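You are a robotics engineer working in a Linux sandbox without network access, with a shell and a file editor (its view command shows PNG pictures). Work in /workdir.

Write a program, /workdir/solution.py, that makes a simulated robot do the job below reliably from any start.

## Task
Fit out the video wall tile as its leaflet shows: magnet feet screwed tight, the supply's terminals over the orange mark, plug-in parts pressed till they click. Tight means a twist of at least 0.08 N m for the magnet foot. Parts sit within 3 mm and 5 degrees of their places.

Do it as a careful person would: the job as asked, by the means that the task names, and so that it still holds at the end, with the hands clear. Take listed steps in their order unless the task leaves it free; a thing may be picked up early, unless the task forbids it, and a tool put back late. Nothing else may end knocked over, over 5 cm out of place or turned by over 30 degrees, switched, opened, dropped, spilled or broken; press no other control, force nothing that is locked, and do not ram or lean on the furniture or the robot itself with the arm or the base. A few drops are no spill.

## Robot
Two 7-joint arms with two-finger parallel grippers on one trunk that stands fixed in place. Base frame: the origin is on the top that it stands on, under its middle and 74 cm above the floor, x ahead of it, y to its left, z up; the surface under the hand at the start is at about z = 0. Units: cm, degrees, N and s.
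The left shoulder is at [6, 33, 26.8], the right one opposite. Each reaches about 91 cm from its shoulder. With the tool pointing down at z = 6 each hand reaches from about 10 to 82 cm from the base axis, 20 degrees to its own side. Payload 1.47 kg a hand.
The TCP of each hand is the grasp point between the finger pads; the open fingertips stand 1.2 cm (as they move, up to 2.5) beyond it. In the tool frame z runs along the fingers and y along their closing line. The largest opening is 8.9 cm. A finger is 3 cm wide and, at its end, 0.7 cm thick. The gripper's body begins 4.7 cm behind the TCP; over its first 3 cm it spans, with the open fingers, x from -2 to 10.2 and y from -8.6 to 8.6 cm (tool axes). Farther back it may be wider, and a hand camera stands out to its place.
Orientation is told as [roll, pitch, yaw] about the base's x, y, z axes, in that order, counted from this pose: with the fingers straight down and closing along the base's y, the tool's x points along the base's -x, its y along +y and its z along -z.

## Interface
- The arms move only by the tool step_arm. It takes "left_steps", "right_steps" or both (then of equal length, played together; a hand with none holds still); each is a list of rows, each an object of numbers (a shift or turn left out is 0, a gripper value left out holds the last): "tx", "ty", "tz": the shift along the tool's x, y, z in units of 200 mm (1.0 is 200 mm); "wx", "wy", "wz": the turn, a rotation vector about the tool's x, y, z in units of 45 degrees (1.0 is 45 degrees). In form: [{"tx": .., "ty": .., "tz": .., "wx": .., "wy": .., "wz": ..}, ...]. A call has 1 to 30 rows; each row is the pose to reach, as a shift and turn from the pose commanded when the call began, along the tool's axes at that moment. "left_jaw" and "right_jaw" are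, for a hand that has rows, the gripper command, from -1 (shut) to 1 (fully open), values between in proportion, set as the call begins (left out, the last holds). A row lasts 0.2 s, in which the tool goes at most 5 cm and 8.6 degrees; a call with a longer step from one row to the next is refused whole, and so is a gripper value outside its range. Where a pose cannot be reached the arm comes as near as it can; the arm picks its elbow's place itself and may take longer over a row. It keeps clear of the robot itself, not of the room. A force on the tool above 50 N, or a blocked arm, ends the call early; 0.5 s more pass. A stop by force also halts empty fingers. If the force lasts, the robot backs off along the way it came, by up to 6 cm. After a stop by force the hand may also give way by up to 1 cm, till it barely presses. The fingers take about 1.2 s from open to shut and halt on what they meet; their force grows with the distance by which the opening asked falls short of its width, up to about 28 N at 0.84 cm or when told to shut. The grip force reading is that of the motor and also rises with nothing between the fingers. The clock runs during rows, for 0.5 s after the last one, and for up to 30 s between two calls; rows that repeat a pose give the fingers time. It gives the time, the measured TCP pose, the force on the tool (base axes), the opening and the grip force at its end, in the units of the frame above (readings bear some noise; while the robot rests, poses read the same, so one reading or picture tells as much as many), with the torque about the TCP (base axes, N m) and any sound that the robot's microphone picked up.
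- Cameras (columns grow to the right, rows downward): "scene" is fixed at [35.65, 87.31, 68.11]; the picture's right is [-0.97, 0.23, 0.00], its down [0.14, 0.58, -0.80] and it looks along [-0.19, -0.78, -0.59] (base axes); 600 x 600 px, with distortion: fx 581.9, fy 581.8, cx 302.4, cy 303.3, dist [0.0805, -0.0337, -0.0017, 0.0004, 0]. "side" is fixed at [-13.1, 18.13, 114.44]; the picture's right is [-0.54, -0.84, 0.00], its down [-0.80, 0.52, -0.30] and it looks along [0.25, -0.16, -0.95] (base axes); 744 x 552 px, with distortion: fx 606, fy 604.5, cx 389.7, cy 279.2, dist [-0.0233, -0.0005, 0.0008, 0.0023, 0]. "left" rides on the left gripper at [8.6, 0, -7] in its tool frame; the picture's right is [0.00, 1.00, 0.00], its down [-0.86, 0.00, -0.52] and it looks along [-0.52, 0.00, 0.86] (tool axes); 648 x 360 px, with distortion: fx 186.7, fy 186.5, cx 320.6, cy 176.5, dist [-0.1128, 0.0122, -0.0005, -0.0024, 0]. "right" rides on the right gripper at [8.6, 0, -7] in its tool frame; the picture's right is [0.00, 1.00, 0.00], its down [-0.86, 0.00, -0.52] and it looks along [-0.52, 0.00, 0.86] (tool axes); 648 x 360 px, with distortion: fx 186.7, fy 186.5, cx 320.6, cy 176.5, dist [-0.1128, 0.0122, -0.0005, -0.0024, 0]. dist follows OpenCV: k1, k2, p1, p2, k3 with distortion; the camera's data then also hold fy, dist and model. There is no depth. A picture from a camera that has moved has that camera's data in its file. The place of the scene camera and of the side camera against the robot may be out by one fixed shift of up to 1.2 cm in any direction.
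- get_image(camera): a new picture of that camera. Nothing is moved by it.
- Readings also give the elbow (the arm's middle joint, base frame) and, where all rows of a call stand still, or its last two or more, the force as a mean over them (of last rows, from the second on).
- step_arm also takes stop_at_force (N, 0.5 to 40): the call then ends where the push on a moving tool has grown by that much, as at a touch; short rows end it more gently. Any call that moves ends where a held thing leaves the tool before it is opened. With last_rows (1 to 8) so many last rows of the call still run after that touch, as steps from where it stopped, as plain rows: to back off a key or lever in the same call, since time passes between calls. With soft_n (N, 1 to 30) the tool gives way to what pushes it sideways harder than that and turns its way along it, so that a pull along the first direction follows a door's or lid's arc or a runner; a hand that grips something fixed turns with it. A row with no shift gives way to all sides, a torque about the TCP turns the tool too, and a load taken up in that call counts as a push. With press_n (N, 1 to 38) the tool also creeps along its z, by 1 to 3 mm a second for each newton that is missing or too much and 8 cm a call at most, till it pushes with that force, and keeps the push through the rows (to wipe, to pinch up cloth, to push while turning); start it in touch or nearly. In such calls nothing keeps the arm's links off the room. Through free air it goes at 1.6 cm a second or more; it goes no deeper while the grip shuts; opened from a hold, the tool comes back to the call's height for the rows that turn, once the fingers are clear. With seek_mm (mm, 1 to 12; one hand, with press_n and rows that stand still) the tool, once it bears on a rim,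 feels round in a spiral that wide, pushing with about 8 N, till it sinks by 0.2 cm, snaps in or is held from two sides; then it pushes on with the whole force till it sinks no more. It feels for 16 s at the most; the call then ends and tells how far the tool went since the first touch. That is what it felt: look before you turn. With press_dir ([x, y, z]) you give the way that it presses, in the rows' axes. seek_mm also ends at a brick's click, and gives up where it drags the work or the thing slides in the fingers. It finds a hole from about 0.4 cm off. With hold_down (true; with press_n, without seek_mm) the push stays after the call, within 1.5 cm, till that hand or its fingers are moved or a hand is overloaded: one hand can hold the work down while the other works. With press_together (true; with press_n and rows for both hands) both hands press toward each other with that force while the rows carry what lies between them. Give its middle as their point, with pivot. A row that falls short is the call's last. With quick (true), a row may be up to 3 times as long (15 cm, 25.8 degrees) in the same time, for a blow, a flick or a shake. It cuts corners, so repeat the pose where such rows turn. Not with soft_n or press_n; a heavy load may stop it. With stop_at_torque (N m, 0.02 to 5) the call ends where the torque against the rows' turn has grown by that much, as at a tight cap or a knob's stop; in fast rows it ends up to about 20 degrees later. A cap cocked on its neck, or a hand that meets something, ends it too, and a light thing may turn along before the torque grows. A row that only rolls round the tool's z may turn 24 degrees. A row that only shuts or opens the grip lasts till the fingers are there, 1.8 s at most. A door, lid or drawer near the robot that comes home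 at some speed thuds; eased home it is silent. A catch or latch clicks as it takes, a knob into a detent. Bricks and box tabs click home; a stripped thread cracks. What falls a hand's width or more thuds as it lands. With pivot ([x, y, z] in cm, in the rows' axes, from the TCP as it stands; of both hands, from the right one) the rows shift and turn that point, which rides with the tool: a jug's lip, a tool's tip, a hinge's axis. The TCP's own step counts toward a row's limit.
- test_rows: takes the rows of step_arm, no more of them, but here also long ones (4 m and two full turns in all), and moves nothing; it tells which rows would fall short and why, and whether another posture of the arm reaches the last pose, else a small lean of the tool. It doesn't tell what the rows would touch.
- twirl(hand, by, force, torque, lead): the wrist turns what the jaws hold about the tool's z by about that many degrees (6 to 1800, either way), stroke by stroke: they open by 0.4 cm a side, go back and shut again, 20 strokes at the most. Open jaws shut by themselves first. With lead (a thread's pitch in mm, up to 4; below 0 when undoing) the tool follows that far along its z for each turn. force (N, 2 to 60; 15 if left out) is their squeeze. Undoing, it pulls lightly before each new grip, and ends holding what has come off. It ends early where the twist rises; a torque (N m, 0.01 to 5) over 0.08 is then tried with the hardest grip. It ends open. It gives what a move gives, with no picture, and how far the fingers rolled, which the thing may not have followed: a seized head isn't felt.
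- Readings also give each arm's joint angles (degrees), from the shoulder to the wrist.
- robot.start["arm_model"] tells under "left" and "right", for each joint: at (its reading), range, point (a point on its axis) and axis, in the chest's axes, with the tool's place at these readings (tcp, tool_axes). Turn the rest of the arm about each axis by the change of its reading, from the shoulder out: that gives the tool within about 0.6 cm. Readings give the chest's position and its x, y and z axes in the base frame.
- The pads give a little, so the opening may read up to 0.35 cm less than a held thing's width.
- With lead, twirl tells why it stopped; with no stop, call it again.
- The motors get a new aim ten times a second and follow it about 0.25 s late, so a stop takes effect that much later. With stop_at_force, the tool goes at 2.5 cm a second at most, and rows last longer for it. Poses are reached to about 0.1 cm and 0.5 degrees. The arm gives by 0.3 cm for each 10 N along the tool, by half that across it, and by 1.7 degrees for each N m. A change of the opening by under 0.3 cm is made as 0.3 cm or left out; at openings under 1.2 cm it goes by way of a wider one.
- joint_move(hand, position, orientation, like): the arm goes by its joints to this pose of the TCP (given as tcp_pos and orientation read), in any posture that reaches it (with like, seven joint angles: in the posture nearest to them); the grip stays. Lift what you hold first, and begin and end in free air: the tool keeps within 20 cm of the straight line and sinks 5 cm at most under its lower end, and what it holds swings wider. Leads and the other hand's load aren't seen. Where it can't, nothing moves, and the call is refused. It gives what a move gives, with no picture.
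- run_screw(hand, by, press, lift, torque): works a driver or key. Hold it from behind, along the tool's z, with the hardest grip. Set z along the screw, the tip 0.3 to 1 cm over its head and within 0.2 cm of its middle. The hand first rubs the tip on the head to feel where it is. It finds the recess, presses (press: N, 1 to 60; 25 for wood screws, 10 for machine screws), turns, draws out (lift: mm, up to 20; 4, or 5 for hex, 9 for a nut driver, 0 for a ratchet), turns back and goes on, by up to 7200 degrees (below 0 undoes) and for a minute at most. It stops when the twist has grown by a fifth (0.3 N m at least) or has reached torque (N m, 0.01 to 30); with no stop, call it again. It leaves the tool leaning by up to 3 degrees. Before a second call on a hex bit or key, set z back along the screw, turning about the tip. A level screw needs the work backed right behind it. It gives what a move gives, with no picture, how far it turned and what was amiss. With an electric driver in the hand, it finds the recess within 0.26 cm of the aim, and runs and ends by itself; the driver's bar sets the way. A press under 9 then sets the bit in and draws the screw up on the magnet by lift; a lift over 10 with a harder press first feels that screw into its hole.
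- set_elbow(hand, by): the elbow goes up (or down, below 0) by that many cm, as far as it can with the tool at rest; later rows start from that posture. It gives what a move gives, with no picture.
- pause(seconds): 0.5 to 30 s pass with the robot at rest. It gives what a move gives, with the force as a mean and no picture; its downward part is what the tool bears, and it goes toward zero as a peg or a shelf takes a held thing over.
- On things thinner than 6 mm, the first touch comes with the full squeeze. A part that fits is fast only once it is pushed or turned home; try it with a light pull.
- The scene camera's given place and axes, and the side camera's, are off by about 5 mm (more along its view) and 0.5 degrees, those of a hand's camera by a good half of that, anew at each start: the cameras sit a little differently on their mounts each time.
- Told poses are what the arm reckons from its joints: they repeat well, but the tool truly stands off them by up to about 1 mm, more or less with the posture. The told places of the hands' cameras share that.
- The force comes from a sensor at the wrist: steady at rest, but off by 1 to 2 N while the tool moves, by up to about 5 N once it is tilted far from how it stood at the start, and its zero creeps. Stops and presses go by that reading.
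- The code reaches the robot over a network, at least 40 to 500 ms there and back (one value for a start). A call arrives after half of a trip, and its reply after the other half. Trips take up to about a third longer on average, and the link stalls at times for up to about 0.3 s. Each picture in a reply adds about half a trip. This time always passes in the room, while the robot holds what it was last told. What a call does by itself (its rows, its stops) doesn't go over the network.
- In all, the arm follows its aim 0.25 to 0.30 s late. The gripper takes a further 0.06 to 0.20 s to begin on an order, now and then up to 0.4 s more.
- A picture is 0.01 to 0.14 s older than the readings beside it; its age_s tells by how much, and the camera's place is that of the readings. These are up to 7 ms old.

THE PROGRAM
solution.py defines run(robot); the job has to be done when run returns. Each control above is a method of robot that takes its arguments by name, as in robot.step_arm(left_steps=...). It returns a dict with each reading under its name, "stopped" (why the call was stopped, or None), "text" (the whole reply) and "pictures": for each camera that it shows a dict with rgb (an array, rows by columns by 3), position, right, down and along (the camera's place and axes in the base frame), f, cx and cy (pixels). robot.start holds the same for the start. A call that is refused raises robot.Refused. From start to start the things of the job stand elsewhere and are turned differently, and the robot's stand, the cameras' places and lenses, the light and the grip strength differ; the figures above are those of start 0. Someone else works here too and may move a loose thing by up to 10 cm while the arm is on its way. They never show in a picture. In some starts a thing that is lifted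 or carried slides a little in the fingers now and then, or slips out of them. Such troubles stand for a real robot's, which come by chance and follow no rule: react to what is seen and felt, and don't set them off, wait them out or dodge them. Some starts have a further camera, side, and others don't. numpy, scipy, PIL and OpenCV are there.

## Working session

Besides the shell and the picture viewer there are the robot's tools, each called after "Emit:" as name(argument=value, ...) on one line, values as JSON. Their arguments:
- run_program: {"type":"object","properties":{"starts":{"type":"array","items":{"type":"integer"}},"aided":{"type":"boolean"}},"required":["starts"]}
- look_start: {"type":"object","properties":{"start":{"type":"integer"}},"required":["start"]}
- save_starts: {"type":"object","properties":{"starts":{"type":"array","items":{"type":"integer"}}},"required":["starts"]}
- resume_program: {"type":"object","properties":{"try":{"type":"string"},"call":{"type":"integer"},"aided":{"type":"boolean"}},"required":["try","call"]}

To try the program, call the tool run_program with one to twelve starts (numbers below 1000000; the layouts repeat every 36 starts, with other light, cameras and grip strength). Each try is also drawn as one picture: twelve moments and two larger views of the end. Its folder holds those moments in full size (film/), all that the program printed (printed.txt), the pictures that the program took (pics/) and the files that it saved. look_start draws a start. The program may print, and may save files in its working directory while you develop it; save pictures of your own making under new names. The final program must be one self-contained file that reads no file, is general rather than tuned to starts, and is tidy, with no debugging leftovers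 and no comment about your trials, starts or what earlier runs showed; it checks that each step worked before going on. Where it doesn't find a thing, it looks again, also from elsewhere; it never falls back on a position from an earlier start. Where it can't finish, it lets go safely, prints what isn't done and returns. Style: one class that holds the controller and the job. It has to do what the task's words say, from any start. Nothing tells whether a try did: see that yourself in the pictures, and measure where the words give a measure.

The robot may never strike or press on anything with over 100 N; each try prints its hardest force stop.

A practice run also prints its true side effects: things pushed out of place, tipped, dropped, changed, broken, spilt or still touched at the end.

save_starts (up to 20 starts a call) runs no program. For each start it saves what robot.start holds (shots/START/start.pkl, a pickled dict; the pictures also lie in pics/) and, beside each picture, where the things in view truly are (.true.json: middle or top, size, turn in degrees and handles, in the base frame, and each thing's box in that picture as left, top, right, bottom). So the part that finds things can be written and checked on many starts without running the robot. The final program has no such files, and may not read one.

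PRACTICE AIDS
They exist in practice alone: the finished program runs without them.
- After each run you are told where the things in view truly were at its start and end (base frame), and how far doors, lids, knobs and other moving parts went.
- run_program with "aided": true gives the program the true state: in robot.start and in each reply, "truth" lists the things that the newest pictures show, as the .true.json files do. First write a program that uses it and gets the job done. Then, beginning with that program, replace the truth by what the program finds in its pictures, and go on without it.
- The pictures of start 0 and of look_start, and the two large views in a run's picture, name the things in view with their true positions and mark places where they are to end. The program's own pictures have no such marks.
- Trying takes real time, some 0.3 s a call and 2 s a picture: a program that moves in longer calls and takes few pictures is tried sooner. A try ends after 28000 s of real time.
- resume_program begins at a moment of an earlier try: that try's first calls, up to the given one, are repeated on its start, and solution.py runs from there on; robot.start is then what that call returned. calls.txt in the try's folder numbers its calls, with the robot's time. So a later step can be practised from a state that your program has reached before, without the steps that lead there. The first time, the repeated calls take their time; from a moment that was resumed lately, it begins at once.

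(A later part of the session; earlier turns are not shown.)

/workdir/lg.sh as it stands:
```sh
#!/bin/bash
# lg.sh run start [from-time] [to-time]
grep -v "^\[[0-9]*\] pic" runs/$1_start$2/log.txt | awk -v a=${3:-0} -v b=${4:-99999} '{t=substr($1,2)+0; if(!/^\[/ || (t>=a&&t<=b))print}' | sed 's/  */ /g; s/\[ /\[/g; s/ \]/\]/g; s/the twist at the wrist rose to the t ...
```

```bash
cd /workdir && ./lg.sh 045 122 740 1010 | cut -c1-140; echo; ./lg.sh 045 121 280 460 | cut -c1-140
```

```text
[754] turned 2204.0 tight 
[754] at [-0.21 0.05 -0.11]
[756] foot fitted
[756] -- foot
[765] measured 0 [42.63 13.29 1.15] [1.61 1.34 1.2] 0.0
[776] take left fit 1.96 3.46 [0.09 0.] 0.82 0.08
[787] LOST in joint_move [array([22.98, -62.4 , 38.73]), array([42.52, 13.35, 8.91])] stopped (left hand): the held thing left the tool; the
[787] foot: it slipped out of the fingers
[787] -- foot
[849] traced
[849] foot: it had to be searched for
[849] -- foot
[855] > joint_move r tcp [46.98 16.12 11.79] F [-0.7 -0.7 0.1] mean None M [0.11 -0.1 0.05] w 8.88 | {'heard': 'thud'}
[864] measured 1 [49.59 16.14 0.98] [1.08 1.07 1.02] 90.0
[869] measured 1 [49.83 16.31 0.78] [0.97 0.96 0.92] 90.0
[869] foot: it is not where it was thought to be
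[869] -- foot
[881] measured 1 [5.56 -14.11 2.8] [0.92 0.9 0.89] 90.0
[892] measured 3 [5.33 -14.07 1.33] [0.85 0.83 0.83] TILTED 33.38
[892] foot: it is not where it was thought to be
[892] -- foot
[903] measured 3 [42.71 48.03 0.99] [1.01 0.99 0.97] 42.0
[906] measured 3 [43.32 48.02 0.99] [1.02 1.02 0.96] 42.0
[906] foot: the fingers have no room to take it or to push it
[906] -- foot
[948] foot: it had to be searched for
[948] -- foot
[986] measured 1 [26.08 -13.97 2.9] [1.01 0.96 0.95] 90.0
[994] measured 1 [26.14 -14.34 2.89] [0.92 0.91 0.91] 90.0
[994] foot: it is not where it was thought to be
[994] -- foot
[1008] measured 1 [58.37 28.42 0.98] [1.64 1.38 1.38] 90.0

[282] foot fitted
[282] -- foot
[291] measured 0 [18.65 -20.21 1.14] [1.74 1.74 1.04] 0.0
[298] take left fit 1.96 3.46 [0.06 0.] 0.81 0.0
[313] TRUE left [0. 0.03 -0.02] tilt 0 0.14
[313] in hand [-0.02 0.] 1.24 0.81 0.8
[318] rim 0.09
[321] foot: it has slid in the fingers
[325] foot: it is caught
[325] -- foot
[335] measured 0 [27.78 -13.16 1.15] [1.6 1.32 1.09] 0.0
[342] take left fit 1.96 3.46 [0.01 0.] 0.77 0.0
[356] TRUE left [0.04 0.01 0.04] tilt 2 0.0
[356] in hand [-0.03 -0.02] -0.74 0.69 0.63
[360] rim 1.58
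[360] foot: it does not meet its socket
[371] TRUE left [-0.09 0.05 -0.42] tilt 13 0.1
[371] in hand [-0.04 0.02] -12.12 0.5 0.8
[371] foot: it has turned in the fingers
[380] TRUE left [0.16 -0.03 -0.14] tilt 0 0.11
[380] in hand [0.01 0.] -0.8 0.7 0.67
[383] rim 1.57
[383] foot: it does not meet its socket
[392] TRUE left [0.17 -0.05 -0.15] tilt 0 0.15
[392] in hand [-0. 0.] -1.81 0.57 0.59
[396] rim -0.18
[400] probe [0. 0.] [0.23 0.08] -0.07 -0.07
[404] probe [-0.04 0.] [0.15 0.02] -0.17 -0.17
[410] probe [0.06 -0.04] [0.23 0.05] 0.04 0.04
[415] probe [0.02 -0.06] [0.08 0.07] 0.11 0.11
[420] probe [-0.11 -0.02] [0.01 0.06] 0.33 0.33
[420] at [0. 0. 0.37]
[430] top left 0.51
```

```bash
cd /workdir; ls; wc -l src/*; cat build.py; cat job.py; cat dev.py
```

```text
base.py
build.py
caps.py
core.py
crop.py
dev.py
dl.sh
e1.py
e2.py
e3.py
e4.py
ed.py
exp_common.py
fake.py
job.py
job2.py
job3.py
job4.py
kin.py
lay.py
lg.sh
ll.sh
mon.sh
mon.txt
mont.py
ov.py
p1.py
p2.py
p3.py
pics
plotlay.py
rect.py
reh.txt
runs
sb.sh
shots
show.py
solution.py
src
src_bak1
src_bak2
src_bak3
src_bak4
src_bak5
st.py
start0
t1.py
t10.py
t11.py
t12.py
t13.py
t14.py
t15.py
t16.py
t17.py
t18.py
t19.py
t2.py
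t20.py
t21.py
t22.py
t3.py
t30.py
t31.py
t32.py
t33.py
t34.py
t4.py
t40.py
t41.py
t42.py
t43.py
t44.py
t45.py
t46.py
t47.py
t48.py
t49.py
t5.py
t50.py
t51.py
t52.py
t53.py
t54.py
t6.py
t7.py
t8.py
t9.py
tab.py
tilefit.py
tr.py
v
vt.py
world.py
   137 src/a_head.py
   314 src/b_vision.py
   174 src/c_things.py
    27 src/e_class.py
   334 src/f_motion.py
    94 src/g_look.py
   186 src/h_find.py
   158 src/i_plan.py
   135 src/j_hand.py
   204 src/k_fit.py
   147 src/l_job.py
  1910 total
import sys,glob
src=''.join(open(f).read() for f in sorted(glob.glob('/workdir/src/*.py')))
open('/workdir/core.py','w').write(src)
if len(sys.argv)>1: src+='\n'+open('/workdir/dev.py').read()+'\n'+open(sys.argv[1]).read()
open('/workdir/solution.py','w').write(src)
compile(src,'solution.py','exec')
def run(robot):
    s=Dev(robot)
    try: s.run()
    except Exception:
        import traceback; s.log(traceback.format_exc()); print('EXC')
    finally:
        s.dump(); print('fitted',len(s.fitted),'t',s.state['time'])
import pickle,io,time as _time
REG=[o for k in PARTS+HOLDERS for o in [k,k.body,*k.rests,*k.fallen,*[r.body for r in k.rests+k.fallen],*k.seats,*k.grasps]]
IDS={id(o):i+1 for i,o in enumerate(REG)}
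np.set_printoptions(precision=2,suppress=True,linewidth=170)
class Dev(TileFitter):
    def __init__(s,robot):
        s.pics=[]; s.np=0; super().__init__(robot)
    def snap(s,cam,tag=''):
        r=s.robot.get_image(camera=cam); p=r['pictures'][cam]
        s.dump_pics(); s.np+=1; s.pics.append(dict(p,tag=tag,cam=cam,truth=r.get('truth'),rd={k:v for k,v in s.state.items() if k not in('pictures','truth')}))
        return p
    tag=''
    def log(s,*w):
        with open('log.txt','a') as f: print(f"[{s.state['time']:.0f}]",*w,file=f)
    def note(s,*w):
        s.log(*[np.round(x,2) if isinstance(x,(float,np.floating,tuple)) else x for x in w])
    def take_picture(s,h):
        import sys
        f=sys._getframe(2); tag=f.f_code.co_name
        if tag in('look_at',): tag=f.f_back.f_code.co_name
        s.call('pause',seconds=.5); p=s.snap(h,tag)
        s.pics[-1].update(mount=s.cameras[h].mount,gain=s.cameras[h].gain,tile=s.tile,leaflet=s.leaflet,held={a:(b.kind.name,b.in_hand) for a,b in s.held.items() if b},fitted=[(t.kind.name,t.place) for t in s.fitted],holders=[(t.kind.name,t.place) for t in s.holders])
        s.log('pic',s.np-1,tag,h[0])
        for a,b in s.held.items():
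            T=[t for t in s.pics[-1]['truth'] or [] if b and t['name']==b.kind.name]
            if T:
                E=s.tool(a)@b.in_hand; c=carry(E,b.body.middle); t=min(T,key=lambda t:np.linalg.norm(t['centre']-c))
                s.note('TRUE',a,(t['centre']-c)@s.tool(a)[:3,:3],'tilt',t['tilt'],np.degrees(np.arccos(min(1,E[2,2]))))
        return p['rgb']
    verbose=False
    def call(s,name,**a):
        try: r=super().call(name,**a)
        except Setback:
            s.log('  LOST in',name,[s.tool(h)[:3,3] for h in HANDS],s.state['stopped'],s.state.get('heard')); raise
        extra={k:v for k,v in r.items() if not k.startswith(('left_','right_','chest','stop')) and 'joints allow' not in k and 'head pan' not in k and k not in('time','text','pictures','truth')}
        if r['stopped'] and 'as was asked' not in r['stopped'] and name!='twirl' or s.verbose or set(extra)-{'fingers rolled','strokes'} and extra.get('heard')!='snap':
            h=a.get('hand') or ('left' if 'left_steps' in a else 'right')
            s.log('  >',name,h[0],*[f'{k}={v}' for k,v in a.items() if not k.endswith('steps') and k not in('hand','like','position','orientation')],'tcp',s.tool(h)[:3,3],'F',s.force(h),'mean',r.get(h+'_mean force'),'M',np.array(r[h+'_moment']),'w',s.width(h),'|',(r['stopped'] or '').split('; the commanded')[0].replace('the force on the tool ',''),extra or '')
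        return r
    states=[]
    def keep(s,tag):
        f=io.BytesIO(); P=pickle.Pickler(f); P.persistent_id=lambda o:IDS.get(id(o))
        for t in s.loose+s.fitted+s.holders+[b for b in s.held.values() if b]: t.view=None
        P.dump({k:getattr(s,k) for k in('slipped_at','searches','tile','leaflet','holders','loose','fitted','held','upset','phantoms','misses','failed','setbacks')}|{'cameras':{h:Record(**{**vars(c),'frames':[c.frames[0][:1,:1]]*8 if c.frames else [],'table':[]}) for h,c in s.cameras.items()}})
        s.states.append((s.state['time'],tag,f.getvalue()))
    def restore(s,run):
        L=pickle.load(open(f'/workdir/runs/{run}/states.pkl','rb')); t,tag,b=min(L,key=lambda e:abs(e[0]-s.state['time']))
        U=pickle.Unpickler(io.BytesIO(b)); U.persistent_load=lambda i:REG[i-1]; C=s.cameras; vars(s).update(U.load()); [setattr(s.cameras[h],'optics',C[h].optics) for h in HANDS]; s.log('restored',t,tag)
    def advance(s,made):
        s.keep('advance'); s.log('--',made.name); return super().advance(made)
    def install(s,h,seat):
        s.held[h].seat=seat; s.keep('install'); return super().install(h,seat)
    def dump(s):
        pickle.dump(s.states,open('states.pkl','wb')); s.dump_pics()
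    def dump_pics(s):
        with open('pics.pkl','ab') as f:
            for p in s.pics: pickle.dump(dict(p,rgb=cv2.imencode('.png',p['rgb'])[1]),f)
        s.pics=[]
    def goto(s,h,T,margin=0):
        q,ok=s.postures(h,T)
        c=s.clearance(h,q,s.obstacles())[0]
        if not ok[0] or c<margin: raise RuntimeError(('skip',h,T[:3,3],ok,c,q))
        r=s.travel(h,q[0],T)
        if not r: raise RuntimeError(('travel failed',h,T[:3,3]))
        return r
def down(x,y,z,yaw=0,pitch=0): return pose((x,y,z),rot('z',yaw)@rot('y',pitch)@DOWN)
```

```bash
cd /workdir; cat src/a_head.py src/b_vision.py src/c_things.py
```

```text
"""Fits out the video wall tile in the order of its leaflet.

Units are cm, degrees and N. Poses are 4 x 4 matrices in the robot's base frame.
"""
import itertools
from types import SimpleNamespace as Record

import cv2
import numpy as np
from scipy import ndimage
from scipy.sparse import csgraph
from scipy.spatial.transform import Rotation

HANDS = ("right", "left")
OTHER = {"left": "right", "right": "left"}
OPEN = 8.88
DOWN = np.diag([-1.0, 1.0, -1.0])
# How much wider than a part the jaws open, as far as there is room.
PLAY = (1.5, 0.9, 0.36)

# Capsules of the right arm at zero joint angles, from its shoulder: link, two ends, radius.
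LINKS = (
    (0, (0, 0, -26.5), (0, 0, -12), 6.1), (1, (0, 0, -8), (0, 0, 0), 4.8), (1, (0, 3, 0), (0, 5, 0), 4.8),
    (2, (0, 9, 0), (0, 9, 9), 4.6), (2, (0, 5, 11), (0, 0, 11), 4.6), (2, (0, 0, 15), (0, 0, 19), 4.6),
    (3, (2, 0, 23), (5.2, 0, 29.3), 4.5), (4, (5.2, -5, 29.3), (5.2, -9, 29.3), 4.5),
    (4, (2.5, -9, 33), (-2.5, -8, 39), 4.2), (4, (-2.5, -3, 39), (-2.5, 0, 40), 4.2),
    (5, (-2.5, 0, 44), (-2.5, 0, 49), 4.1), (5, (-2.5, -3, 53), (-2.5, -6.5, 59), 2.8),
    (5, (-2.5, -5, 63.5), (-2.5, 1.5, 63.5), 4.0), (6, (-6, 1, 63.5), (-10.1, 0, 63), 4.0),
    (6, (-10.1, 0, 66.5), (-10.1, 0, 70.5), 4.0))
# The robot itself keeps this far from the arms' feet and shoulders.
BERTH = 1.4
# Spheres of the gripper's body and camera in the tool frame.
HAND_BODY = np.array(
    [(0, y, -7.2, 2.7) for y in (-2.8, 0, 2.8)] + [(0, y, z, 3.7) for y in (-1.8, 1.8) for z in (-11, -14)]
    + [(-4, 0, -10.8, 2.5), (9.2, 0, -8.2, 2.1), (6.6, 0, -10.8, 1.2), (0, 4.6, -17, 1.6), (0, -4.6, -17, 1.6)])
# Spheres of the trunk, and of the plugs at the feet of the arms.
TRUNK = np.array([(0, 0, 2, 5.2), (0, 0, 6, 4.6), (5.2, 1.2, 9.5, 3), (5.2, -1.2, 9.5, 3), (-6, 0, 9, 4.2)]
                 + [(-0.19 * z + 2, 0, z, 2.8) for z in range(12, 92, 4)] + [(-2, y, 2, 3.6) for y in (-34, 32)])


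def rot(axis, degrees):
    """Rotation matrix about 'x', 'y', 'z' or a vector."""
    vector = np.eye(3)["xyz".index(axis)] if isinstance(axis, str) else unit(axis)
    return Rotation.from_rotvec(vector * np.radians(degrees)).as_matrix()


def unit(vector):
    vector = np.asarray(vector, float)
    return vector / np.maximum(np.linalg.norm(vector, axis=-1, keepdims=True), 1e-12)


def pose(place=(0, 0, 0), turn=None):
    matrix = np.eye(4)
    matrix[:3, 3] = place
    if turn is not None:
        matrix[:3, :3] = turn
    return matrix


def flat(x, y, z, yaw):
    return pose((x, y, z), rot("z", yaw))


def axes(x, z):
    """Rotation matrix with the given x and z axes."""
    return np.column_stack([unit(x), np.cross(unit(z), unit(x)), unit(z)])


def inv(matrix):
    return pose(-matrix[:3, 3] @ matrix[:3, :3], matrix[:3, :3].T)


def carry(matrix, points):
    return np.asarray(points, float) @ matrix[:3, :3].T + matrix[:3, 3]


def twist(step):
    """Pose from a shift and a rotation vector in radians."""
    return pose(step[:3], Rotation.from_rotvec(step[3:]).as_matrix())


def gap(first, second):
    """Distance and angle between two poses."""
    cosine = (np.trace(first[:3, :3].T @ second[:3, :3]) - 1) / 2
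    return np.linalg.norm(first[:3, 3] - second[:3, 3]), np.degrees(np.arccos(np.clip(cosine, -1, 1)))


def heading(vector):
    return np.degrees(np.arctan2(vector[1], vector[0]))


def orientation(tool):
    """Roll, pitch and yaw of a tool pose as the robot counts them."""
    turn = tool[:3, :3] @ DOWN
    yaw = heading(turn[:, 0])
    rest = rot("z", -yaw) @ turn
    return [float(angle) for angle in (heading(rest[1, 1:] * (1, -1)), heading(rest[::2, 0] * (1, -1)), yaw)]


def tip_depth(width):
    """How far the fingertips stand beyond the TCP at an opening."""
    return 2.54 - 0.0235 * (width - 1.5) ** 2


def finger_spheres(width):
    tip, inner = tip_depth(width), width / 2
    one = [(x, inner + 0.35, tip - 0.3, 0.36) for x in np.linspace(-1.2, 1.2, 6)]
    one += [(x, inner + 0.62, tip - z, 0.68) for x in (-0.95, 0, 0.95) for z in (1.35, 2.3, 3.3)]
    one += [(x, inner + 0.8, tip - 4.7, 0.95) for x in (-0.6, 0.6)]
    one += [(0, inner + 2.4, tip - 5.8, 1.2), (0, min(inner + 4.2, 7.6), tip - 7.4, 1.2)]
    return np.vstack([one, np.array(one) * (1, -1, 1, 1)])


def block(frame, low, high):
    """An obstacle: the box between two corners of a frame."""
    low, high = np.array(low, float), np.array(high, float)
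    return inv(frame @ pose((low + high) / 2)), np.abs(high - low) / 2


def box_distances(points, blocks):
    """Signed distance of each point to the nearest block."""
    flat_points = points.reshape(-1, 3)
    nearest = np.full(len(flat_points), 99.0)
    for to_box, half in blocks:
        beyond = np.abs(carry(to_box, flat_points)) - half
        inside = np.minimum(np.maximum(np.maximum(beyond[:, 0], beyond[:, 1]), beyond[:, 2]), 0)
        np.maximum(beyond, 0, out=beyond)
        np.minimum(nearest, np.sqrt(np.einsum("ij,ij->i", beyond, beyond)) + inside, out=nearest)
    return nearest.reshape(points.shape[:-1])


def sphere_gaps(centres, radii, others, other_radii):
    """Smallest gap between two sets of spheres, for each of n postures."""
    square = ((centres ** 2).sum(-1)[..., None] + (others ** 2).sum(-1)[..., None, :]
              - 2 * centres @ np.swapaxes(others, -1, -2))
    return (np.sqrt(np.maximum(square, 0)) - radii[:, None] - other_radii).min(axis=(-1, -2))



# ---------------------------------------------------------------------- shapes and how they look

def tone(rgb):
    """Two hue values that shade hardly changes, and brightness."""
    red, green, blue = np.moveaxis(np.asarray(rgb, np.float32), -1, 0)
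    total = red + green + blue + 30
    return np.stack([3 * (red - green) / total, 1.5 * (red + green - 2 * blue) / total, np.sqrt(total / 400)], -1)


def is_table(tones):
    return (tones[..., 0] < -0.18) & (tones[..., 0] > -0.6) & (tones[..., 1] > -0.4) & (tones[..., 1] < 0.05)


PALETTE = dict(table=(100, 150, 148), white=(190, 192, 186), silver=(152, 157, 152), grey=(105, 105, 108),
               steel=(80, 104, 104), dark=(68, 69, 69), black=(35, 36, 36), red=(186, 70, 64), orange=(210, 125, 62),
               yellow=(205, 168, 57), gold=(148, 128, 62), blue=(60, 100, 165), green=(45, 77, 56))
TONES = {name: tone(rgb) for name, rgb in PALETTE.items()}
LEVEL = 1.2


def prisms(colour, outline, low, high, taper, at):
    """Convex solids: an outline drawn up from low to high at each of some places."""
    return [(colour, np.c_[outline + place, np.full(len(outline), low)],
             np.c_[outline * taper + place, np.full(len(outline), high)]) for place in np.reshape(at, (-1, 2))]


def slab(colour, half_x, half_y, low, high, at=(0, 0)):
    return prisms(colour, np.array([(1, 1), (-1, 1), (-1, -1), (1, -1)]) * (half_x, half_y), low, high, 1, at)


def drum(colour, radius, low, high, at=(0, 0), taper=1.0):
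    angles = np.linspace(0, 2 * np.pi, 24 if radius > 0.5 else 12, endpoint=False)
    return prisms(colour, np.c_[np.cos(angles), np.sin(angles)] * radius * 1.005, low, high, taper, at)


def mirrored(x, y):
    return sorted({(x, y), (-x, y), (x, -y), (-x, -y)})


def both(x, y):
    return (x, y), (x, -y)


def shape(*groups, spacing=0.3):
    """Faces and edge samples of a thing made of convex solids. Solids without a colour only hide others."""
    solids = [solid for group in groups for solid in group]
    normals, offsets, starts, samples = [], [], [], []
    for index, (colour, lower, upper) in enumerate(solids):
        first, count = len(normals), len(lower)
        sides = unit(np.cross(np.roll(lower, -1, 0) - lower, upper - lower))
        normals += [*sides, (0, 0, -1), (0, 0, 1)]
        offsets += [*(sides * lower).sum(1), -lower[0, 2], upper[0, 2]]
        starts.append(first)
        for side in range(count if colour else 0):
            for start, end, face in ((lower[side], lower[(side + 1) % count], count),
                                     (upper[side], upper[(side + 1) % count], count + 1),
                                     (lower[side], upper[side], (side - 1) % count)):
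                pieces = int(np.ceil(np.linalg.norm(end - start) / spacing - 0.2))
                samples += [(*(start + (end - start) * (piece + 0.5) / pieces), *(end - start) / pieces,
                             index, first + side, first + face) for piece in range(pieces)]
    samples, corners = np.reshape(samples, (-1, 9)), np.vstack([np.vstack(solid[1:]) for solid in solids])
    boxes = [(lower.min(0), upper.max(0)) for _, lower, upper in solids if upper[0, 2] > lower[0, 2] + 0.05]
    low, high = max(boxes, key=lambda box: np.prod(box[1] - box[0]))
    core = low + (high - low) * np.array(list(itertools.product((0.25, 0.75), repeat=3)))
    return Record(normals=np.float32(normals), offsets=np.float32(offsets), starts=starts, corners=corners,
                  points=samples[:, :3], tangents=samples[:, 3:6], owners=samples[:, 6].astype(int),
                  faces=samples[:, 7:].astype(int), middle=(corners.min(0) + corners.max(0)) / 2,
                  radius=np.linalg.norm(np.ptp(corners, axis=0)) / 2, boxes=boxes, core=core,
                  tones=np.array([TONES.get(solid[0], (np.nan,) * 3) for solid in solids] + [(np.nan,) * 3]))


def around(body, point, radius):
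    """A body of whose outlines only those near a point count."""
    near = np.linalg.norm(body.points - point, axis=1) < radius
    return Record(**{**vars(body), **{name: getattr(body, name)[near] for name in ("points", "tangents", "owners", "faces")}})


def cast(body, eye, points):
    """The first solid on each ray from the eye through a point (or -1), and how far along it is met (point = 1)."""
    room = body.offsets - body.normals @ np.float32(eye)
    slope = np.float32(points - eye) @ body.normals.T
    slope[slope == 0] = 1e-9
    meets = room / slope
    enters = np.maximum.reduceat(np.where(slope < 0, meets, -np.inf), body.starts, axis=1)
    leaves = np.minimum.reduceat(np.where(slope > 0, meets, np.inf), body.starts, axis=1)
    enters[(enters > leaves) | (leaves < 0)] = np.inf
    depth = enters.min(axis=1)
    return np.where(np.isfinite(depth), enters.argmin(axis=1), -1), depth


def gripper_shape(width):
    """What hides things from the hand's own camera, in the tool frame."""
    tip, inner = tip_depth(width), width / 2
    return shape(slab(None, 1.55, 0.4, tip - 4, tip - 0.05, both(0, inner + 0.38)),
                 slab(None, 1.5, 0.4, tip - 4.4, tip - 0.7, both(0, inner + 1.05)),
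                 slab(None, 1.8, 3.3, -7, tip - 3.7, both(0, inner + 3.4)), slab(None, 2.7, 5.6, -14, -4.4))


def top_view(body, rest, scale, margin):
    """A body from above, in a square picture: its tones, where it lies, and where it or a margin round it lies."""
    reach = int((np.linalg.norm(carry(rest, body.corners)[:, :2], axis=1).max() + margin) * scale) + 1
    fine = (np.arange(3 * (2 * reach + 1)) - 3 * reach - 1) / (3 * scale)
    points = np.stack([*np.meshgrid(fine, fine), np.zeros((len(fine),) * 2)], -1)
    hit = np.array([cast(body, carry(inv(rest), (0, 0, 300)), carry(inv(rest), row))[0] for row in points])
    counts = (ndimage.distance_transform_edt(hit < 0) <= 3 * scale * margin) & ((hit < 0) | (body.tones[hit, 2] > 0))
    layers = np.dstack([np.nan_to_num(body.tones[hit]), body.tones[hit, 2] > 0, counts])
    return cv2.resize(np.float32(layers), (2 * reach + 1,) * 2, interpolation=cv2.INTER_AREA)


# ---------------------------------------------------------------------- pictures

def project(view, points):
    """Pixels of base-frame points."""
    local = (points - view.camera[:3, 3]) @ view.camera[:3, :3]
    x, y = np.moveaxis(local[..., :2] / np.maximum(local[..., 2:], 0.01), -1, 0).clip(-4, 4)
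    k1, k2, p1, p2, k3 = view.lens
    square = x * x + y * y
    gain = 1 + square * (k1 + square * (k2 + square * k3))
    return np.stack([x * gain + 2 * p1 * x * y + p2 * (square + 2 * x * x),
                     y * gain + p1 * (square + 2 * y * y) + 2 * p2 * x * y], -1) * view.focal + view.centre


def sample(image, pixels):
    pixels = np.float32(pixels)
    return cv2.remap(image, pixels[..., 0], pixels[..., 1], cv2.INTER_LINEAR, borderMode=cv2.BORDER_REPLICATE)


def visible(view, points):
    """Which points lie in the picture with no part of the robot or the leaflet before them."""
    pixels = project(view, points)
    shown = ((pixels > 5) & (pixels < view.size - 6)).all(-1)
    eye = view.camera[:3, 3]
    for body, place in view.screens:
        shown[shown] = cast(body, carry(inv(place), eye), carry(inv(place), points[shown]))[1] > 0.98
    sight, to_balls = np.float32(points[shown] - eye), np.float32(view.balls[:, :3] - eye)
    along = unit(sight).astype(np.float32) @ to_balls.T
    shown[shown] = ~(((to_balls ** 2).sum(1) - along ** 2 < view.balls[:, 3] ** 2) & (along > 0)
                     & (along < np.linalg.norm(sight, axis=1)[:, None])).any(1)
    return shown


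def find_edges(view, body, place, reach):
    """Looks for the body's outlines in a picture, up to reach pixels to either side of where they should be."""
    eye = carry(inv(place), view.camera[:3, 3])
    normals = body.normals[body.faces]
    facing = (normals * (body.points - eye)[:, None]).sum(-1) < 0
    kept = np.flatnonzero(facing[:, 0] != facing[:, 1])
    kept = kept[visible(view, carry(place, body.points[kept]))]
    points, tangents = body.points[kept], body.tangents[kept]
    outward = unit(np.cross(tangents, points - eye)) * np.linalg.norm(points - eye, axis=1)[:, None] / view.focal[0]
    outward *= np.sign((outward * normals[kept].sum(1)).sum(1))[:, None]
    inner, outer = cast(body, eye, points - outward)[0], cast(body, eye, points + outward)[0]
    clear = (inner == body.owners[kept]) & (body.tones[inner] != body.tones[outer]).any(1)
    clear &= (outer < 0) | np.isfinite(body.tones[outer, 0])
    if clear.sum() < 4:
        return None
    points, tangents, outward, inner, outer = (values[clear] for values in (points, tangents, outward, inner, outer))
    pixels = project(view, carry(place, points))
    along = (project(view, carry(place, points + 0.1 * tangents)) - pixels) * 10
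    across = unit(along[:, ::-1] * (1, -1))
    across *= np.sign((across * (project(view, carry(place, points + outward)) - pixels)).sum(1))[:, None]
    steps = np.arange(-reach - 1.25, reach + 1.3, 0.5)
    profile = np.mean([sample(view.tones, (pixels + shift * along)[:, None] + across[:, None] * steps[:, None])
                       for shift in (-0.33, 0, 0.33)], axis=0)
    behind = sample(view.tones, (pixels + across * (reach + 1.5))[:, None])[:, 0]
    contrast = body.tones[inner] - np.where(outer[:, None] < 0, behind, body.tones[outer])
    slope = ((profile[:, :-3] - profile[:, 3:]) * unit(contrast)[:, None]).sum(-1)
    steps = steps[:-3] + 0.75
    best = (slope * (1 - 0.3 * (steps / reach) ** 2))[:, 1:-1].argmax(1) + 1
    before, peak, after = (slope[np.arange(len(best)), best + shift] for shift in (-1, 0, 1))
< truncated lines 310-402 >
...ntrast = (turned[..., :3] ** 2).sum() / len(turned) + cv2.matchTemplate(
        np.dstack([expected, (expected ** 2).sum(-1)]),
        (turned[..., :4] * turned[..., 3:4]).mean(0) * np.float32([-2, -2, -2, 1]), cv2.TM_CCORR)
    overlaps = [cv2.matchTemplate(mixed, layers[..., :4].copy(), cv2.TM_CCORR) for layers in turned]
    scores = [2 * overlap / (cv2.matchTemplate(energy + 0.004, layers[..., 4].copy(), cv2.TM_CCORR) + contrast)
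              for overlap, layers in zip(overlaps, turned)]
    best, finds = np.max(scores, axis=0), []
    for row, column in np.argwhere((best == ndimage.maximum_filter(best, pad)) & (best > least)):
        turn = np.argmax([score[row, column] for score in scores])
        ground = patch.surface[row * 5 // rest.scale, column * 5 // rest.scale]
        point = np.r_[patch.corner + (np.array([column, row]) + 0.5) / rest.scale, LEVEL]
        point += (eye - point) * (ground + rest.height - LEVEL) / (eye[2] - LEVEL)
        finds.append(Record(kind=rest.kind, rest=rest, body=rest.body, view=patch.view, score=best[row, column],
                            gain=(2 * overlaps[turn] - contrast)[row, column] / rest.scale ** 2,
                            place=flat(*point[:2], ground, rest.yaws[turn]) @ rest.pose))
    return sorted(finds, key=lambda find: -find.score)


def middle(thing):
    return carry(thing.place, thing.body.middle)


def blocks_of(things):
    return [block(thing.place, *box) for thing in things for box in thing.body.boxes]


def likeness(view, body, place, known):
    """How well a picture shows the body at a place, and not round it: 1 at best, 0 if it is hidden."""
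    eye, centre = view.camera[:3, 3], carry(place, body.middle)
    facing = axes(np.cross(view.camera[:3, 1], centre - eye), centre - eye)
    steps = np.linspace(-1, 1, int(np.clip(14 * body.radius, 36, 64))) * (body.radius + 0.7)
    grid = centre + np.stack(np.meshgrid(steps, steps), -1) @ facing[:, :2].T
    points = grid.reshape(-1, 3)
    hit, depth = cast(body, carry(inv(place), eye), carry(inv(place), points))
    shown = visible(view, eye + (points - eye) * np.minimum(depth, 1)[:, None])
    away, nearest = ndimage.distance_transform_edt((hit < 0).reshape(grid.shape[:2]), steps[1] - steps[0],
                                                   return_indices=True)
    wanted = body.tones[hit.reshape(away.shape)[tuple(nearest)].ravel()]
    shown &= wanted[:, 2] > 0
    inside, around = shown & (hit >= 0), shown & (away.ravel() > 0.15) & (away.ravel() < 0.8)
    if inside.sum() < 0.35 * (hit >= 0).sum() or around.sum() < 10:
        return 0.0
    seen, ground = sample(view.tones, project(view, grid)).reshape(-1, 3), backdrop(eye, known, points)[0]
    ground += np.median((seen - ground)[around], axis=0)
    seen, wanted = seen - ground, wanted - ground
    contrast = (wanted ** 2).sum(1)
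    agreement = np.maximum(2 * (seen * wanted).sum(1) / ((seen ** 2).sum(1) + contrast + 1e-3), 0)
    weight = contrast / (contrast + 0.03) + 1e-6
    return float(np.average(agreement[inside], weights=weight[inside])
                 * (1 - np.average(agreement[around] ** 2, weights=weight[around])))


# ---------------------------------------------------------------------- the things of the job

def resting(body, turn=np.eye(3), period=360):
    """A way to rest on level ground, and how that looks from above. The look repeats after period degrees."""
    corners = body.corners @ turn.T
    low, high = corners.min(0), corners.max(0)
    place = pose((*-(turn @ body.core.mean(0))[:2], -low[2]), turn)
    length = np.linalg.norm((high - low)[:2])
    scale = int(np.clip(round(18 / length), 2, 4))
    return Record(body=body, pose=place, period=period, scale=scale, height=0.8 * (high - low)[2], kind=None,
                  picture=top_view(body, place, scale, 0.6), yaws=np.arange(0, period or 1, 10 if length > 9 else 15 if length > 4 else 30))


def grasps(use, width, tips, along=(0, 0, -1), closing=(0, 1, 0), cost=0.0):
    """Tool poses in a part's frame, with the camera to either side.

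    The fingertips stand at one of the points tips, and the fingers point along a direction. use says what the
    grasp is good for: to fit the part, to give it to the other hand, or only to move it.
    """
    turn = axes(np.cross(closing, along), along)
    return [Record(use=use, width=width, cost=cost + 0.5 * ((rank + 1) // 2) ** 2,
                   pose=pose(tip, turn @ rot("z", flip)) @ pose((0, 0, -tip_depth(width))))
            for rank, tip in enumerate(np.reshape(tips, (-1, 3))) for flip in (0, 180)]


def awkward(grasp):
    """Other forms of a grasp for tight places: with an end of the fingertips, and leaning about that end."""
    to_tips = pose((0, 0, tip_depth(grasp.width)))
    return [Record(use="move", width=grasp.width, cost=grasp.cost + extra,
                   pose=grasp.pose @ to_tips @ pose((-overlap * side, 0, 0)) @ pose(turn=rot("y", side * lean))
                   @ pose((1.5 * side, 0, 0)) @ inv(to_tips))
            for overlap, extra, leans in ((0.45, 0.5, (0, 12, 23, 34, 45)), (0.2, 4, (0, 12)))
            for side in (-1, 1) for lean in leans]


def kind(name, rests, seats=(), holds=(), rim=0.8, joint="plugged", fallen=()):
    """A kind of thing. The first rest is the one in which it is fitted; fallen ones are looked for after a fall.

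    Seats are in the tile's frame and lie rim below the top of their sockets.
    """
    body, period = rests[0].body, rests[0].period
    low, high = body.corners.min(0), body.corners.max(0)
    half = (high - low) / 2
    radius = max(half[2], 0.9)
    spread = [np.linspace(-1, 1, int(np.ceil(side / radius))) * max(side - 0.7 * radius, 0) for side in half[:2]]
    made = Record(name=name, rests=rests, fallen=list(fallen), body=body, rim=rim, joint=joint,
                  seats=[flat(*seat) for seat in seats],
                  grasps=list(holds) + [other for grasp in holds if grasp.use == "move" for other in awkward(grasp)],
                  turns=np.array([flat(0, 0, 0, yaw) for yaw in range(0, 360, period or 15)]),
                  balls=np.array([(x, y, half[2], 1.2 * radius) for x, y in itertools.product(*spread)]))
    for rest in rests + made.fallen:
        rest.kind = made
    return made


# Where a hand waits before it comes down, empty and with a part, and before it closes in on a part in the other hand.
HOVER, LOW_HOVER = pose((0, 0, -6)), pose((0, 0, -3.5))
STAND_OFF = (pose((-4, 0, -6)), pose((0.5, 0, -2.5)))
# Spots round the tile, in its frame, from which the whole table is seen.
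SPOTS = ((3, -7), (3, 7), (21, 36), (-2, 36), (-25, 36), (-25, 12), (-25, -12), (-25, -36), (-2, -36), (21, -36))
MOUNT = pose((8.6, 0, -7), axes((0, 1, 0), (-0.5175, 0, 0.8557)))
OPEN_PADS = shape(slab("black", 1.45, 0.375, -2.95, 1.06, both(0, 4.845)),
                  slab(None, 1.55, 0.4, -3.2, 0.5, both(0, 5.5)), slab(None, 1.7, 3.2, -7, -2.5, both(0, 7.7)))

# The tile's frame lies on the table under its middle; x runs from the power sockets to the pins' sockets.
TILE = shape(
    slab("grey", 12.2, 12.2, 0, 2.4),
    slab("grey", 1, 1, 2.4, 3.4, mirrored(10.1, 10.1)), drum("black", 0.21, 3.4, 3.41, mirrored(10.1, 10.1)),
    slab("yellow", 0.92, 0.92, 2.4, 3.4, both(10.6, 5.2)), drum("black", 0.32, 3.4, 3.41, both(10.6, 5.2)),
    slab("grey", 1, 1, 2.4, 3.4, both(7, 4.4)), slab("black", 0.51, 0.51, 3.4, 3.41, both(6.97, 4.39)),
    slab("white", 2.12, 5.24, 2.98, 2.99, (1.4, 0)), slab("black", 1.61, 0.2, 2.99, 3, both(1.4, 4)),
    slab("grey", 1.8, 0.9, 2.4, 3.4, both(0, 10.15)), slab("black", 1.25, 0.51, 3.4, 3.41, both(0, 10.15)),
    slab("grey", 2.45, 0.2, 2.4, 3.6, both(1.4, 5.8)), slab("grey", 2.6, 0.15, 2.4, 3.4, both(-5.2, 7.25)),
    slab("grey", 0.15, 1.85, 2.4, 3.4, both(-2.8, 5.35) + both(-7.6, 5.35)),
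    slab("orange", 1.93, 0.63, 2.4, 2.43, (-5.2, -6.1)), slab("blue", 1.52, 1.52, 2.4, 3.4, (-10.2, 4.6)),
    slab("white", 1.52, 1.52, 3.39, 3.4, (-10.2, -4.6)), drum("dark", 0.91, 3.4, 3.41, (-10.2, -4.6)),
    slab(None, 0.2, 12.5, 0, 3, mirrored(12.3, 0)), slab(None, 12.5, 0.2, 0, 3, mirrored(0, 12.3)),
    slab(None, 13.75, 13.75, 0, 1), spacing=0.4)
TILE_REST = resting(TILE)
FIXTURE = shape(slab("silver", 13.75, 13.75, 0, 1), slab("grey", 0.2, 12.55, 0, 3, mirrored(12.35, 0)),
                slab("grey", 12.55, 0.2, 0, 3, mirrored(0, 12.35)), slab("silver", 0.55, 2, 0, 2.2, mirrored(13.2, 10.5)),
                slab("silver", 2, 0.55, 0, 2.2, mirrored(10.5, 13.2)), spacing=9)
# The leaflet leans away from the tile; its frame lies in the middle of its lower edge, with z up along its face.
LEAFLET = shape(slab("white", 0.15, 21, 0, 30.5, (0.15, 0)), spacing=1.0)
LEAFLET_STAND = shape(slab("silver", 9.6, 21, 0, 0.2, (9.7, 0)), spacing=9)
LEAFLET_LEAN = pose((0, 0, 0.1), rot("y", 30))
HOLDERS = (
    kind("magnet holder", [resting(shape(
        slab("white", 4.87, 8.08, 0, 1.3), drum("dark", 0.3, 1.3, 1.31, mirrored(2.7, 5.57) + mirrored(2.7, 0))), period=180)]),
    kind("lock holder", [resting(shape(
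        slab("white", 5.85, 6.85, 0, 1.3), slab("grey", 1.25, 0.5, 1.3, 1.31, both(-2.58, 3.28)),
        slab("grey", 0.5, 0.5, 1.3, 1.31, both(3.56, 4.4))))]))

# A part's frame lies under its middle as it is fitted, with x along its length.
SIDE, OVER = rot("x", 90), rot("x", 180)
X, Y, Z = np.eye(3)
FOOT = shape(drum("grey", 0.2, 0, 0.7), drum("silver", 0.98, 0.7, 0.71), drum("steel", 0.98, 0.71, 2.28),
             drum("silver", 0.98, 2.28, 2.29), drum("dark", 0.68, 2.29, 2.3))
LYING_FOOT = shape(drum("dark", 0.2, 0, 0.7), drum("dark", 0.98, 0.7, 0.71), drum("silver", 0.98, 0.71, 2.29),
                   drum("black", 0.68, 2.29, 2.3))
BOARD = shape(slab("green", 5.4, 2.3, 0.6, 0.8), slab("dark", 3.3, 1.74, 0.8, 1.3),
              slab("black", 2.44, 0.17, 1.3, 1.31, both(0, 1.19)), slab("silver", 0.7, 1.74, 0.8, 1.7, mirrored(4.55, 0)),
              slab("gold", 0.15, 1.5, 0, 0.6, mirrored(4, 0)))
CARD = shape(slab("blue", 3.4, 1.8, 0.52, 0.7), slab("silver", 1.55, 1.5, 0.7, 1.53),
             slab("dark", 0.53, 0.66, 0.7, 0.8, mirrored(2.48, 0)), slab("gold", 2.3, 0.12, 0, 0.52, both(0, 1.19)))
COVER = shape(slab("yellow", 6.45, 2.9, 0, 3))
SUPPLY = shape(slab("steel", 7.02, 2.22, 0, 2.39), slab("white", 7.02, 2.22, 2.39, 2.4),
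               slab("orange", 0.66, 1.98, 2.4, 2.9, (6.14, 0)))
INLET, OUTLET = (shape(drum(colour, 0.85, 0, 0.8), drum(colour, 1.3, 0.8, 2.78), drum("dark", 0.9, 2.78, 2.79),
                       drum(colour, 0.5, 2.79, 2.8)) for colour in ("blue", "white"))
LOCK = shape(slab("red", 2.65, 0.8, 0.8, 2.08), slab("silver", 1.22, 0.48, 0, 0.8))
PIN = shape(drum("gold", 0.27, 0, 0.8), drum("gold", 0.62, 0.8, 2.1), drum("gold", 0.62, 2.1, 2.9, taper=0.42))
HANDLE = shape(slab("orange", 5.05, 0.7, 2.85, 4.17), slab("orange", 0.62, 0.68, 0.8, 2.85, mirrored(4.43, 0)),
               slab("silver", 0.48, 0.48, 0, 0.8, mirrored(4.4, 0)))


def along_length(height, *offsets):
    return [(x, 0, height) for x in dict.fromkeys([0] + [side * offset for offset in offsets for side in (1, -1)])]


def from_above(width, height, slide=0.0, *ends):
    """The grasps of an upright part: in its middle or a little to either side, and to move it, at its ends too."""
    return grasps("fit", width, along_length(height, slide)) + grasps("move", width, along_length(height, *ends))


def from_below(width, height, x=0.0, closing=Y):
    """The grasps of a part that lies upside down; they leave its top to the other hand."""
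    return grasps("give", width, along_length(height, x)[-2:], Z, closing)


def plug(name, body, y):
    return kind(name, [resting(body, period=0)], [(-10.2, y, 2.6, 0)],
                from_above(2.6, 1.2) + from_below(1.7, 0.65) + grasps("give", 1.7, (0, -0.8, -0.98), -Y, X)
                + grasps("move", 2.6, (0, -0.9, 1.8), -Y, X), fallen=[resting(body, SIDE), resting(body, OVER, 0)])


# The parts in the leaflet's order.
PARTS = (
    kind("magnet foot", [resting(FOOT, period=0), resting(LYING_FOOT, SIDE)],
         [(*place, 2.7, 0) for place in mirrored(10.1, 10.1)],
         from_above(1.96, 1.1) + grasps("fit", 1.96, (0, 0, 1.45), cost=1.5) + from_below(0.4, 0.58) + grasps("give", 1.96, (0, -0.7, -0.35), -Y, X)
         + grasps("move", 1.96, (0, -0.7, 1.5), -Y, X) + grasps("move", 2.3, (0, -0.7, 1.15), -Y, Z)
         + grasps("move", 1.96, (0, 0, 1.9), Z), 0.7, "screwed",
         [resting(FOOT, OVER, 0), resting(FOOT, rot("x", 42))]),
    kind("hub board", [resting(BOARD, period=180)], [(1.4, 0, 2.47, 90)],
         from_above(4.6, 0.25, 1.5, 3.8) + grasps("move", 3.48, along_length(0.95, 4.55)[1:]) + from_below(4.6, 1.3, 3.6), 0.52, fallen=[resting(BOARD, OVER, 180)]),
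    kind("receiving card", [resting(CARD, period=180)], [(1.4, 0, 3.25, 90)],
         from_above(3.0, 0.82) + grasps("move", 6.8, (0, 0, 0.2), -Z, X) + from_below(6.8, 1.2, closing=X)
         + grasps("move", 3.6, (0, 0, 1.2), Z), 0.53, fallen=[resting(CARD, OVER, 180)]),
    kind("hub cover", [resting(COVER, period=180)], [(1.4, 0, 2.4, 90)],
         from_above(5.8, 1.3, 1.5, 3.8) + from_below(5.8, 1.7, 3.8)
         + grasps("give", 3.0, [(x, 0, 1.5) for x in (-5.2, 5.2)], -Y, Z), 1.2, "laid",
         [resting(COVER, OVER, 180), resting(COVER, SIDE, 180)]),
    kind("power supply", [resting(SUPPLY)], [(-5.2, 0, 2.4, -90)],
         from_above(4.4, 1.2, 1.2, 3, 4.6) + from_below(4.4, 1.7, 3.5)
         + [grasp for side in (-Y, Y) for grasp in grasps("give", 2.4, [(x, 0, 1.2) for x in (-3.5, 3.5)], side, Z)],
         1.0, "laid", [resting(SUPPLY, turn) for turn in (OVER, SIDE, SIDE.T)]),
    plug("power inlet", INLET, 4.6),
    plug("power outlet", OUTLET, -4.6),
    kind("side lock", [resting(LOCK, period=180), resting(LOCK, SIDE)], [(0, side * 10.15, 2.6, 0) for side in (-1, 1)],
         from_above(1.6, 1.0) + from_below(5.3, 1.7, closing=X)
         + grasps("give", 5.3, [(0, -0.55, 0.5), (0, -0.55, 1.4)], -Y, X) + grasps("move", 5.3, (0, -0.55, 1.4), -Y, X)
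         + grasps("move", 2.08, (0, -0.55, 1.04), -Y, Z) + grasps("move", 1.6, (0, 0, 1.7), Z),
         fallen=[resting(LOCK, OVER, 180)]),
    kind("locating pin", [resting(PIN, period=0), resting(PIN, SIDE)], [(10.6, side * 5.2, 2.6, 0) for side in (-1, 1)],
         from_above(1.24, 1.0) + grasps("give", 0.54, (0, -0.42, -1), -Y, X)
         + grasps("move", 1.24, (0, -0.42, 1.45), -Y, X) + grasps("move", 2.9, (0, -0.42, 1.45), -Y, Z)),
    kind("carrying handle", [resting(HANDLE, period=180), resting(HANDLE, SIDE)], [(6.97, 0, 2.6, 90)],
         from_above(1.4, 2.7) + from_below(1.36, 2.4, 4.43)
         + grasps("give", 1.24, [(x, -0.48, 1.1) for x in (-4.43, 4.43)], -Y, X)
         + grasps("move", 1.32, [(x, -0.48, 3.51) for x in (0, -2, 2)], -Y, Z)
         + grasps("move", 1.24, [(x, -0.48, 1.1) for x in (-4.43, 4.43)], -Y, X), fallen=[resting(HANDLE, OVER, 180)]))
```

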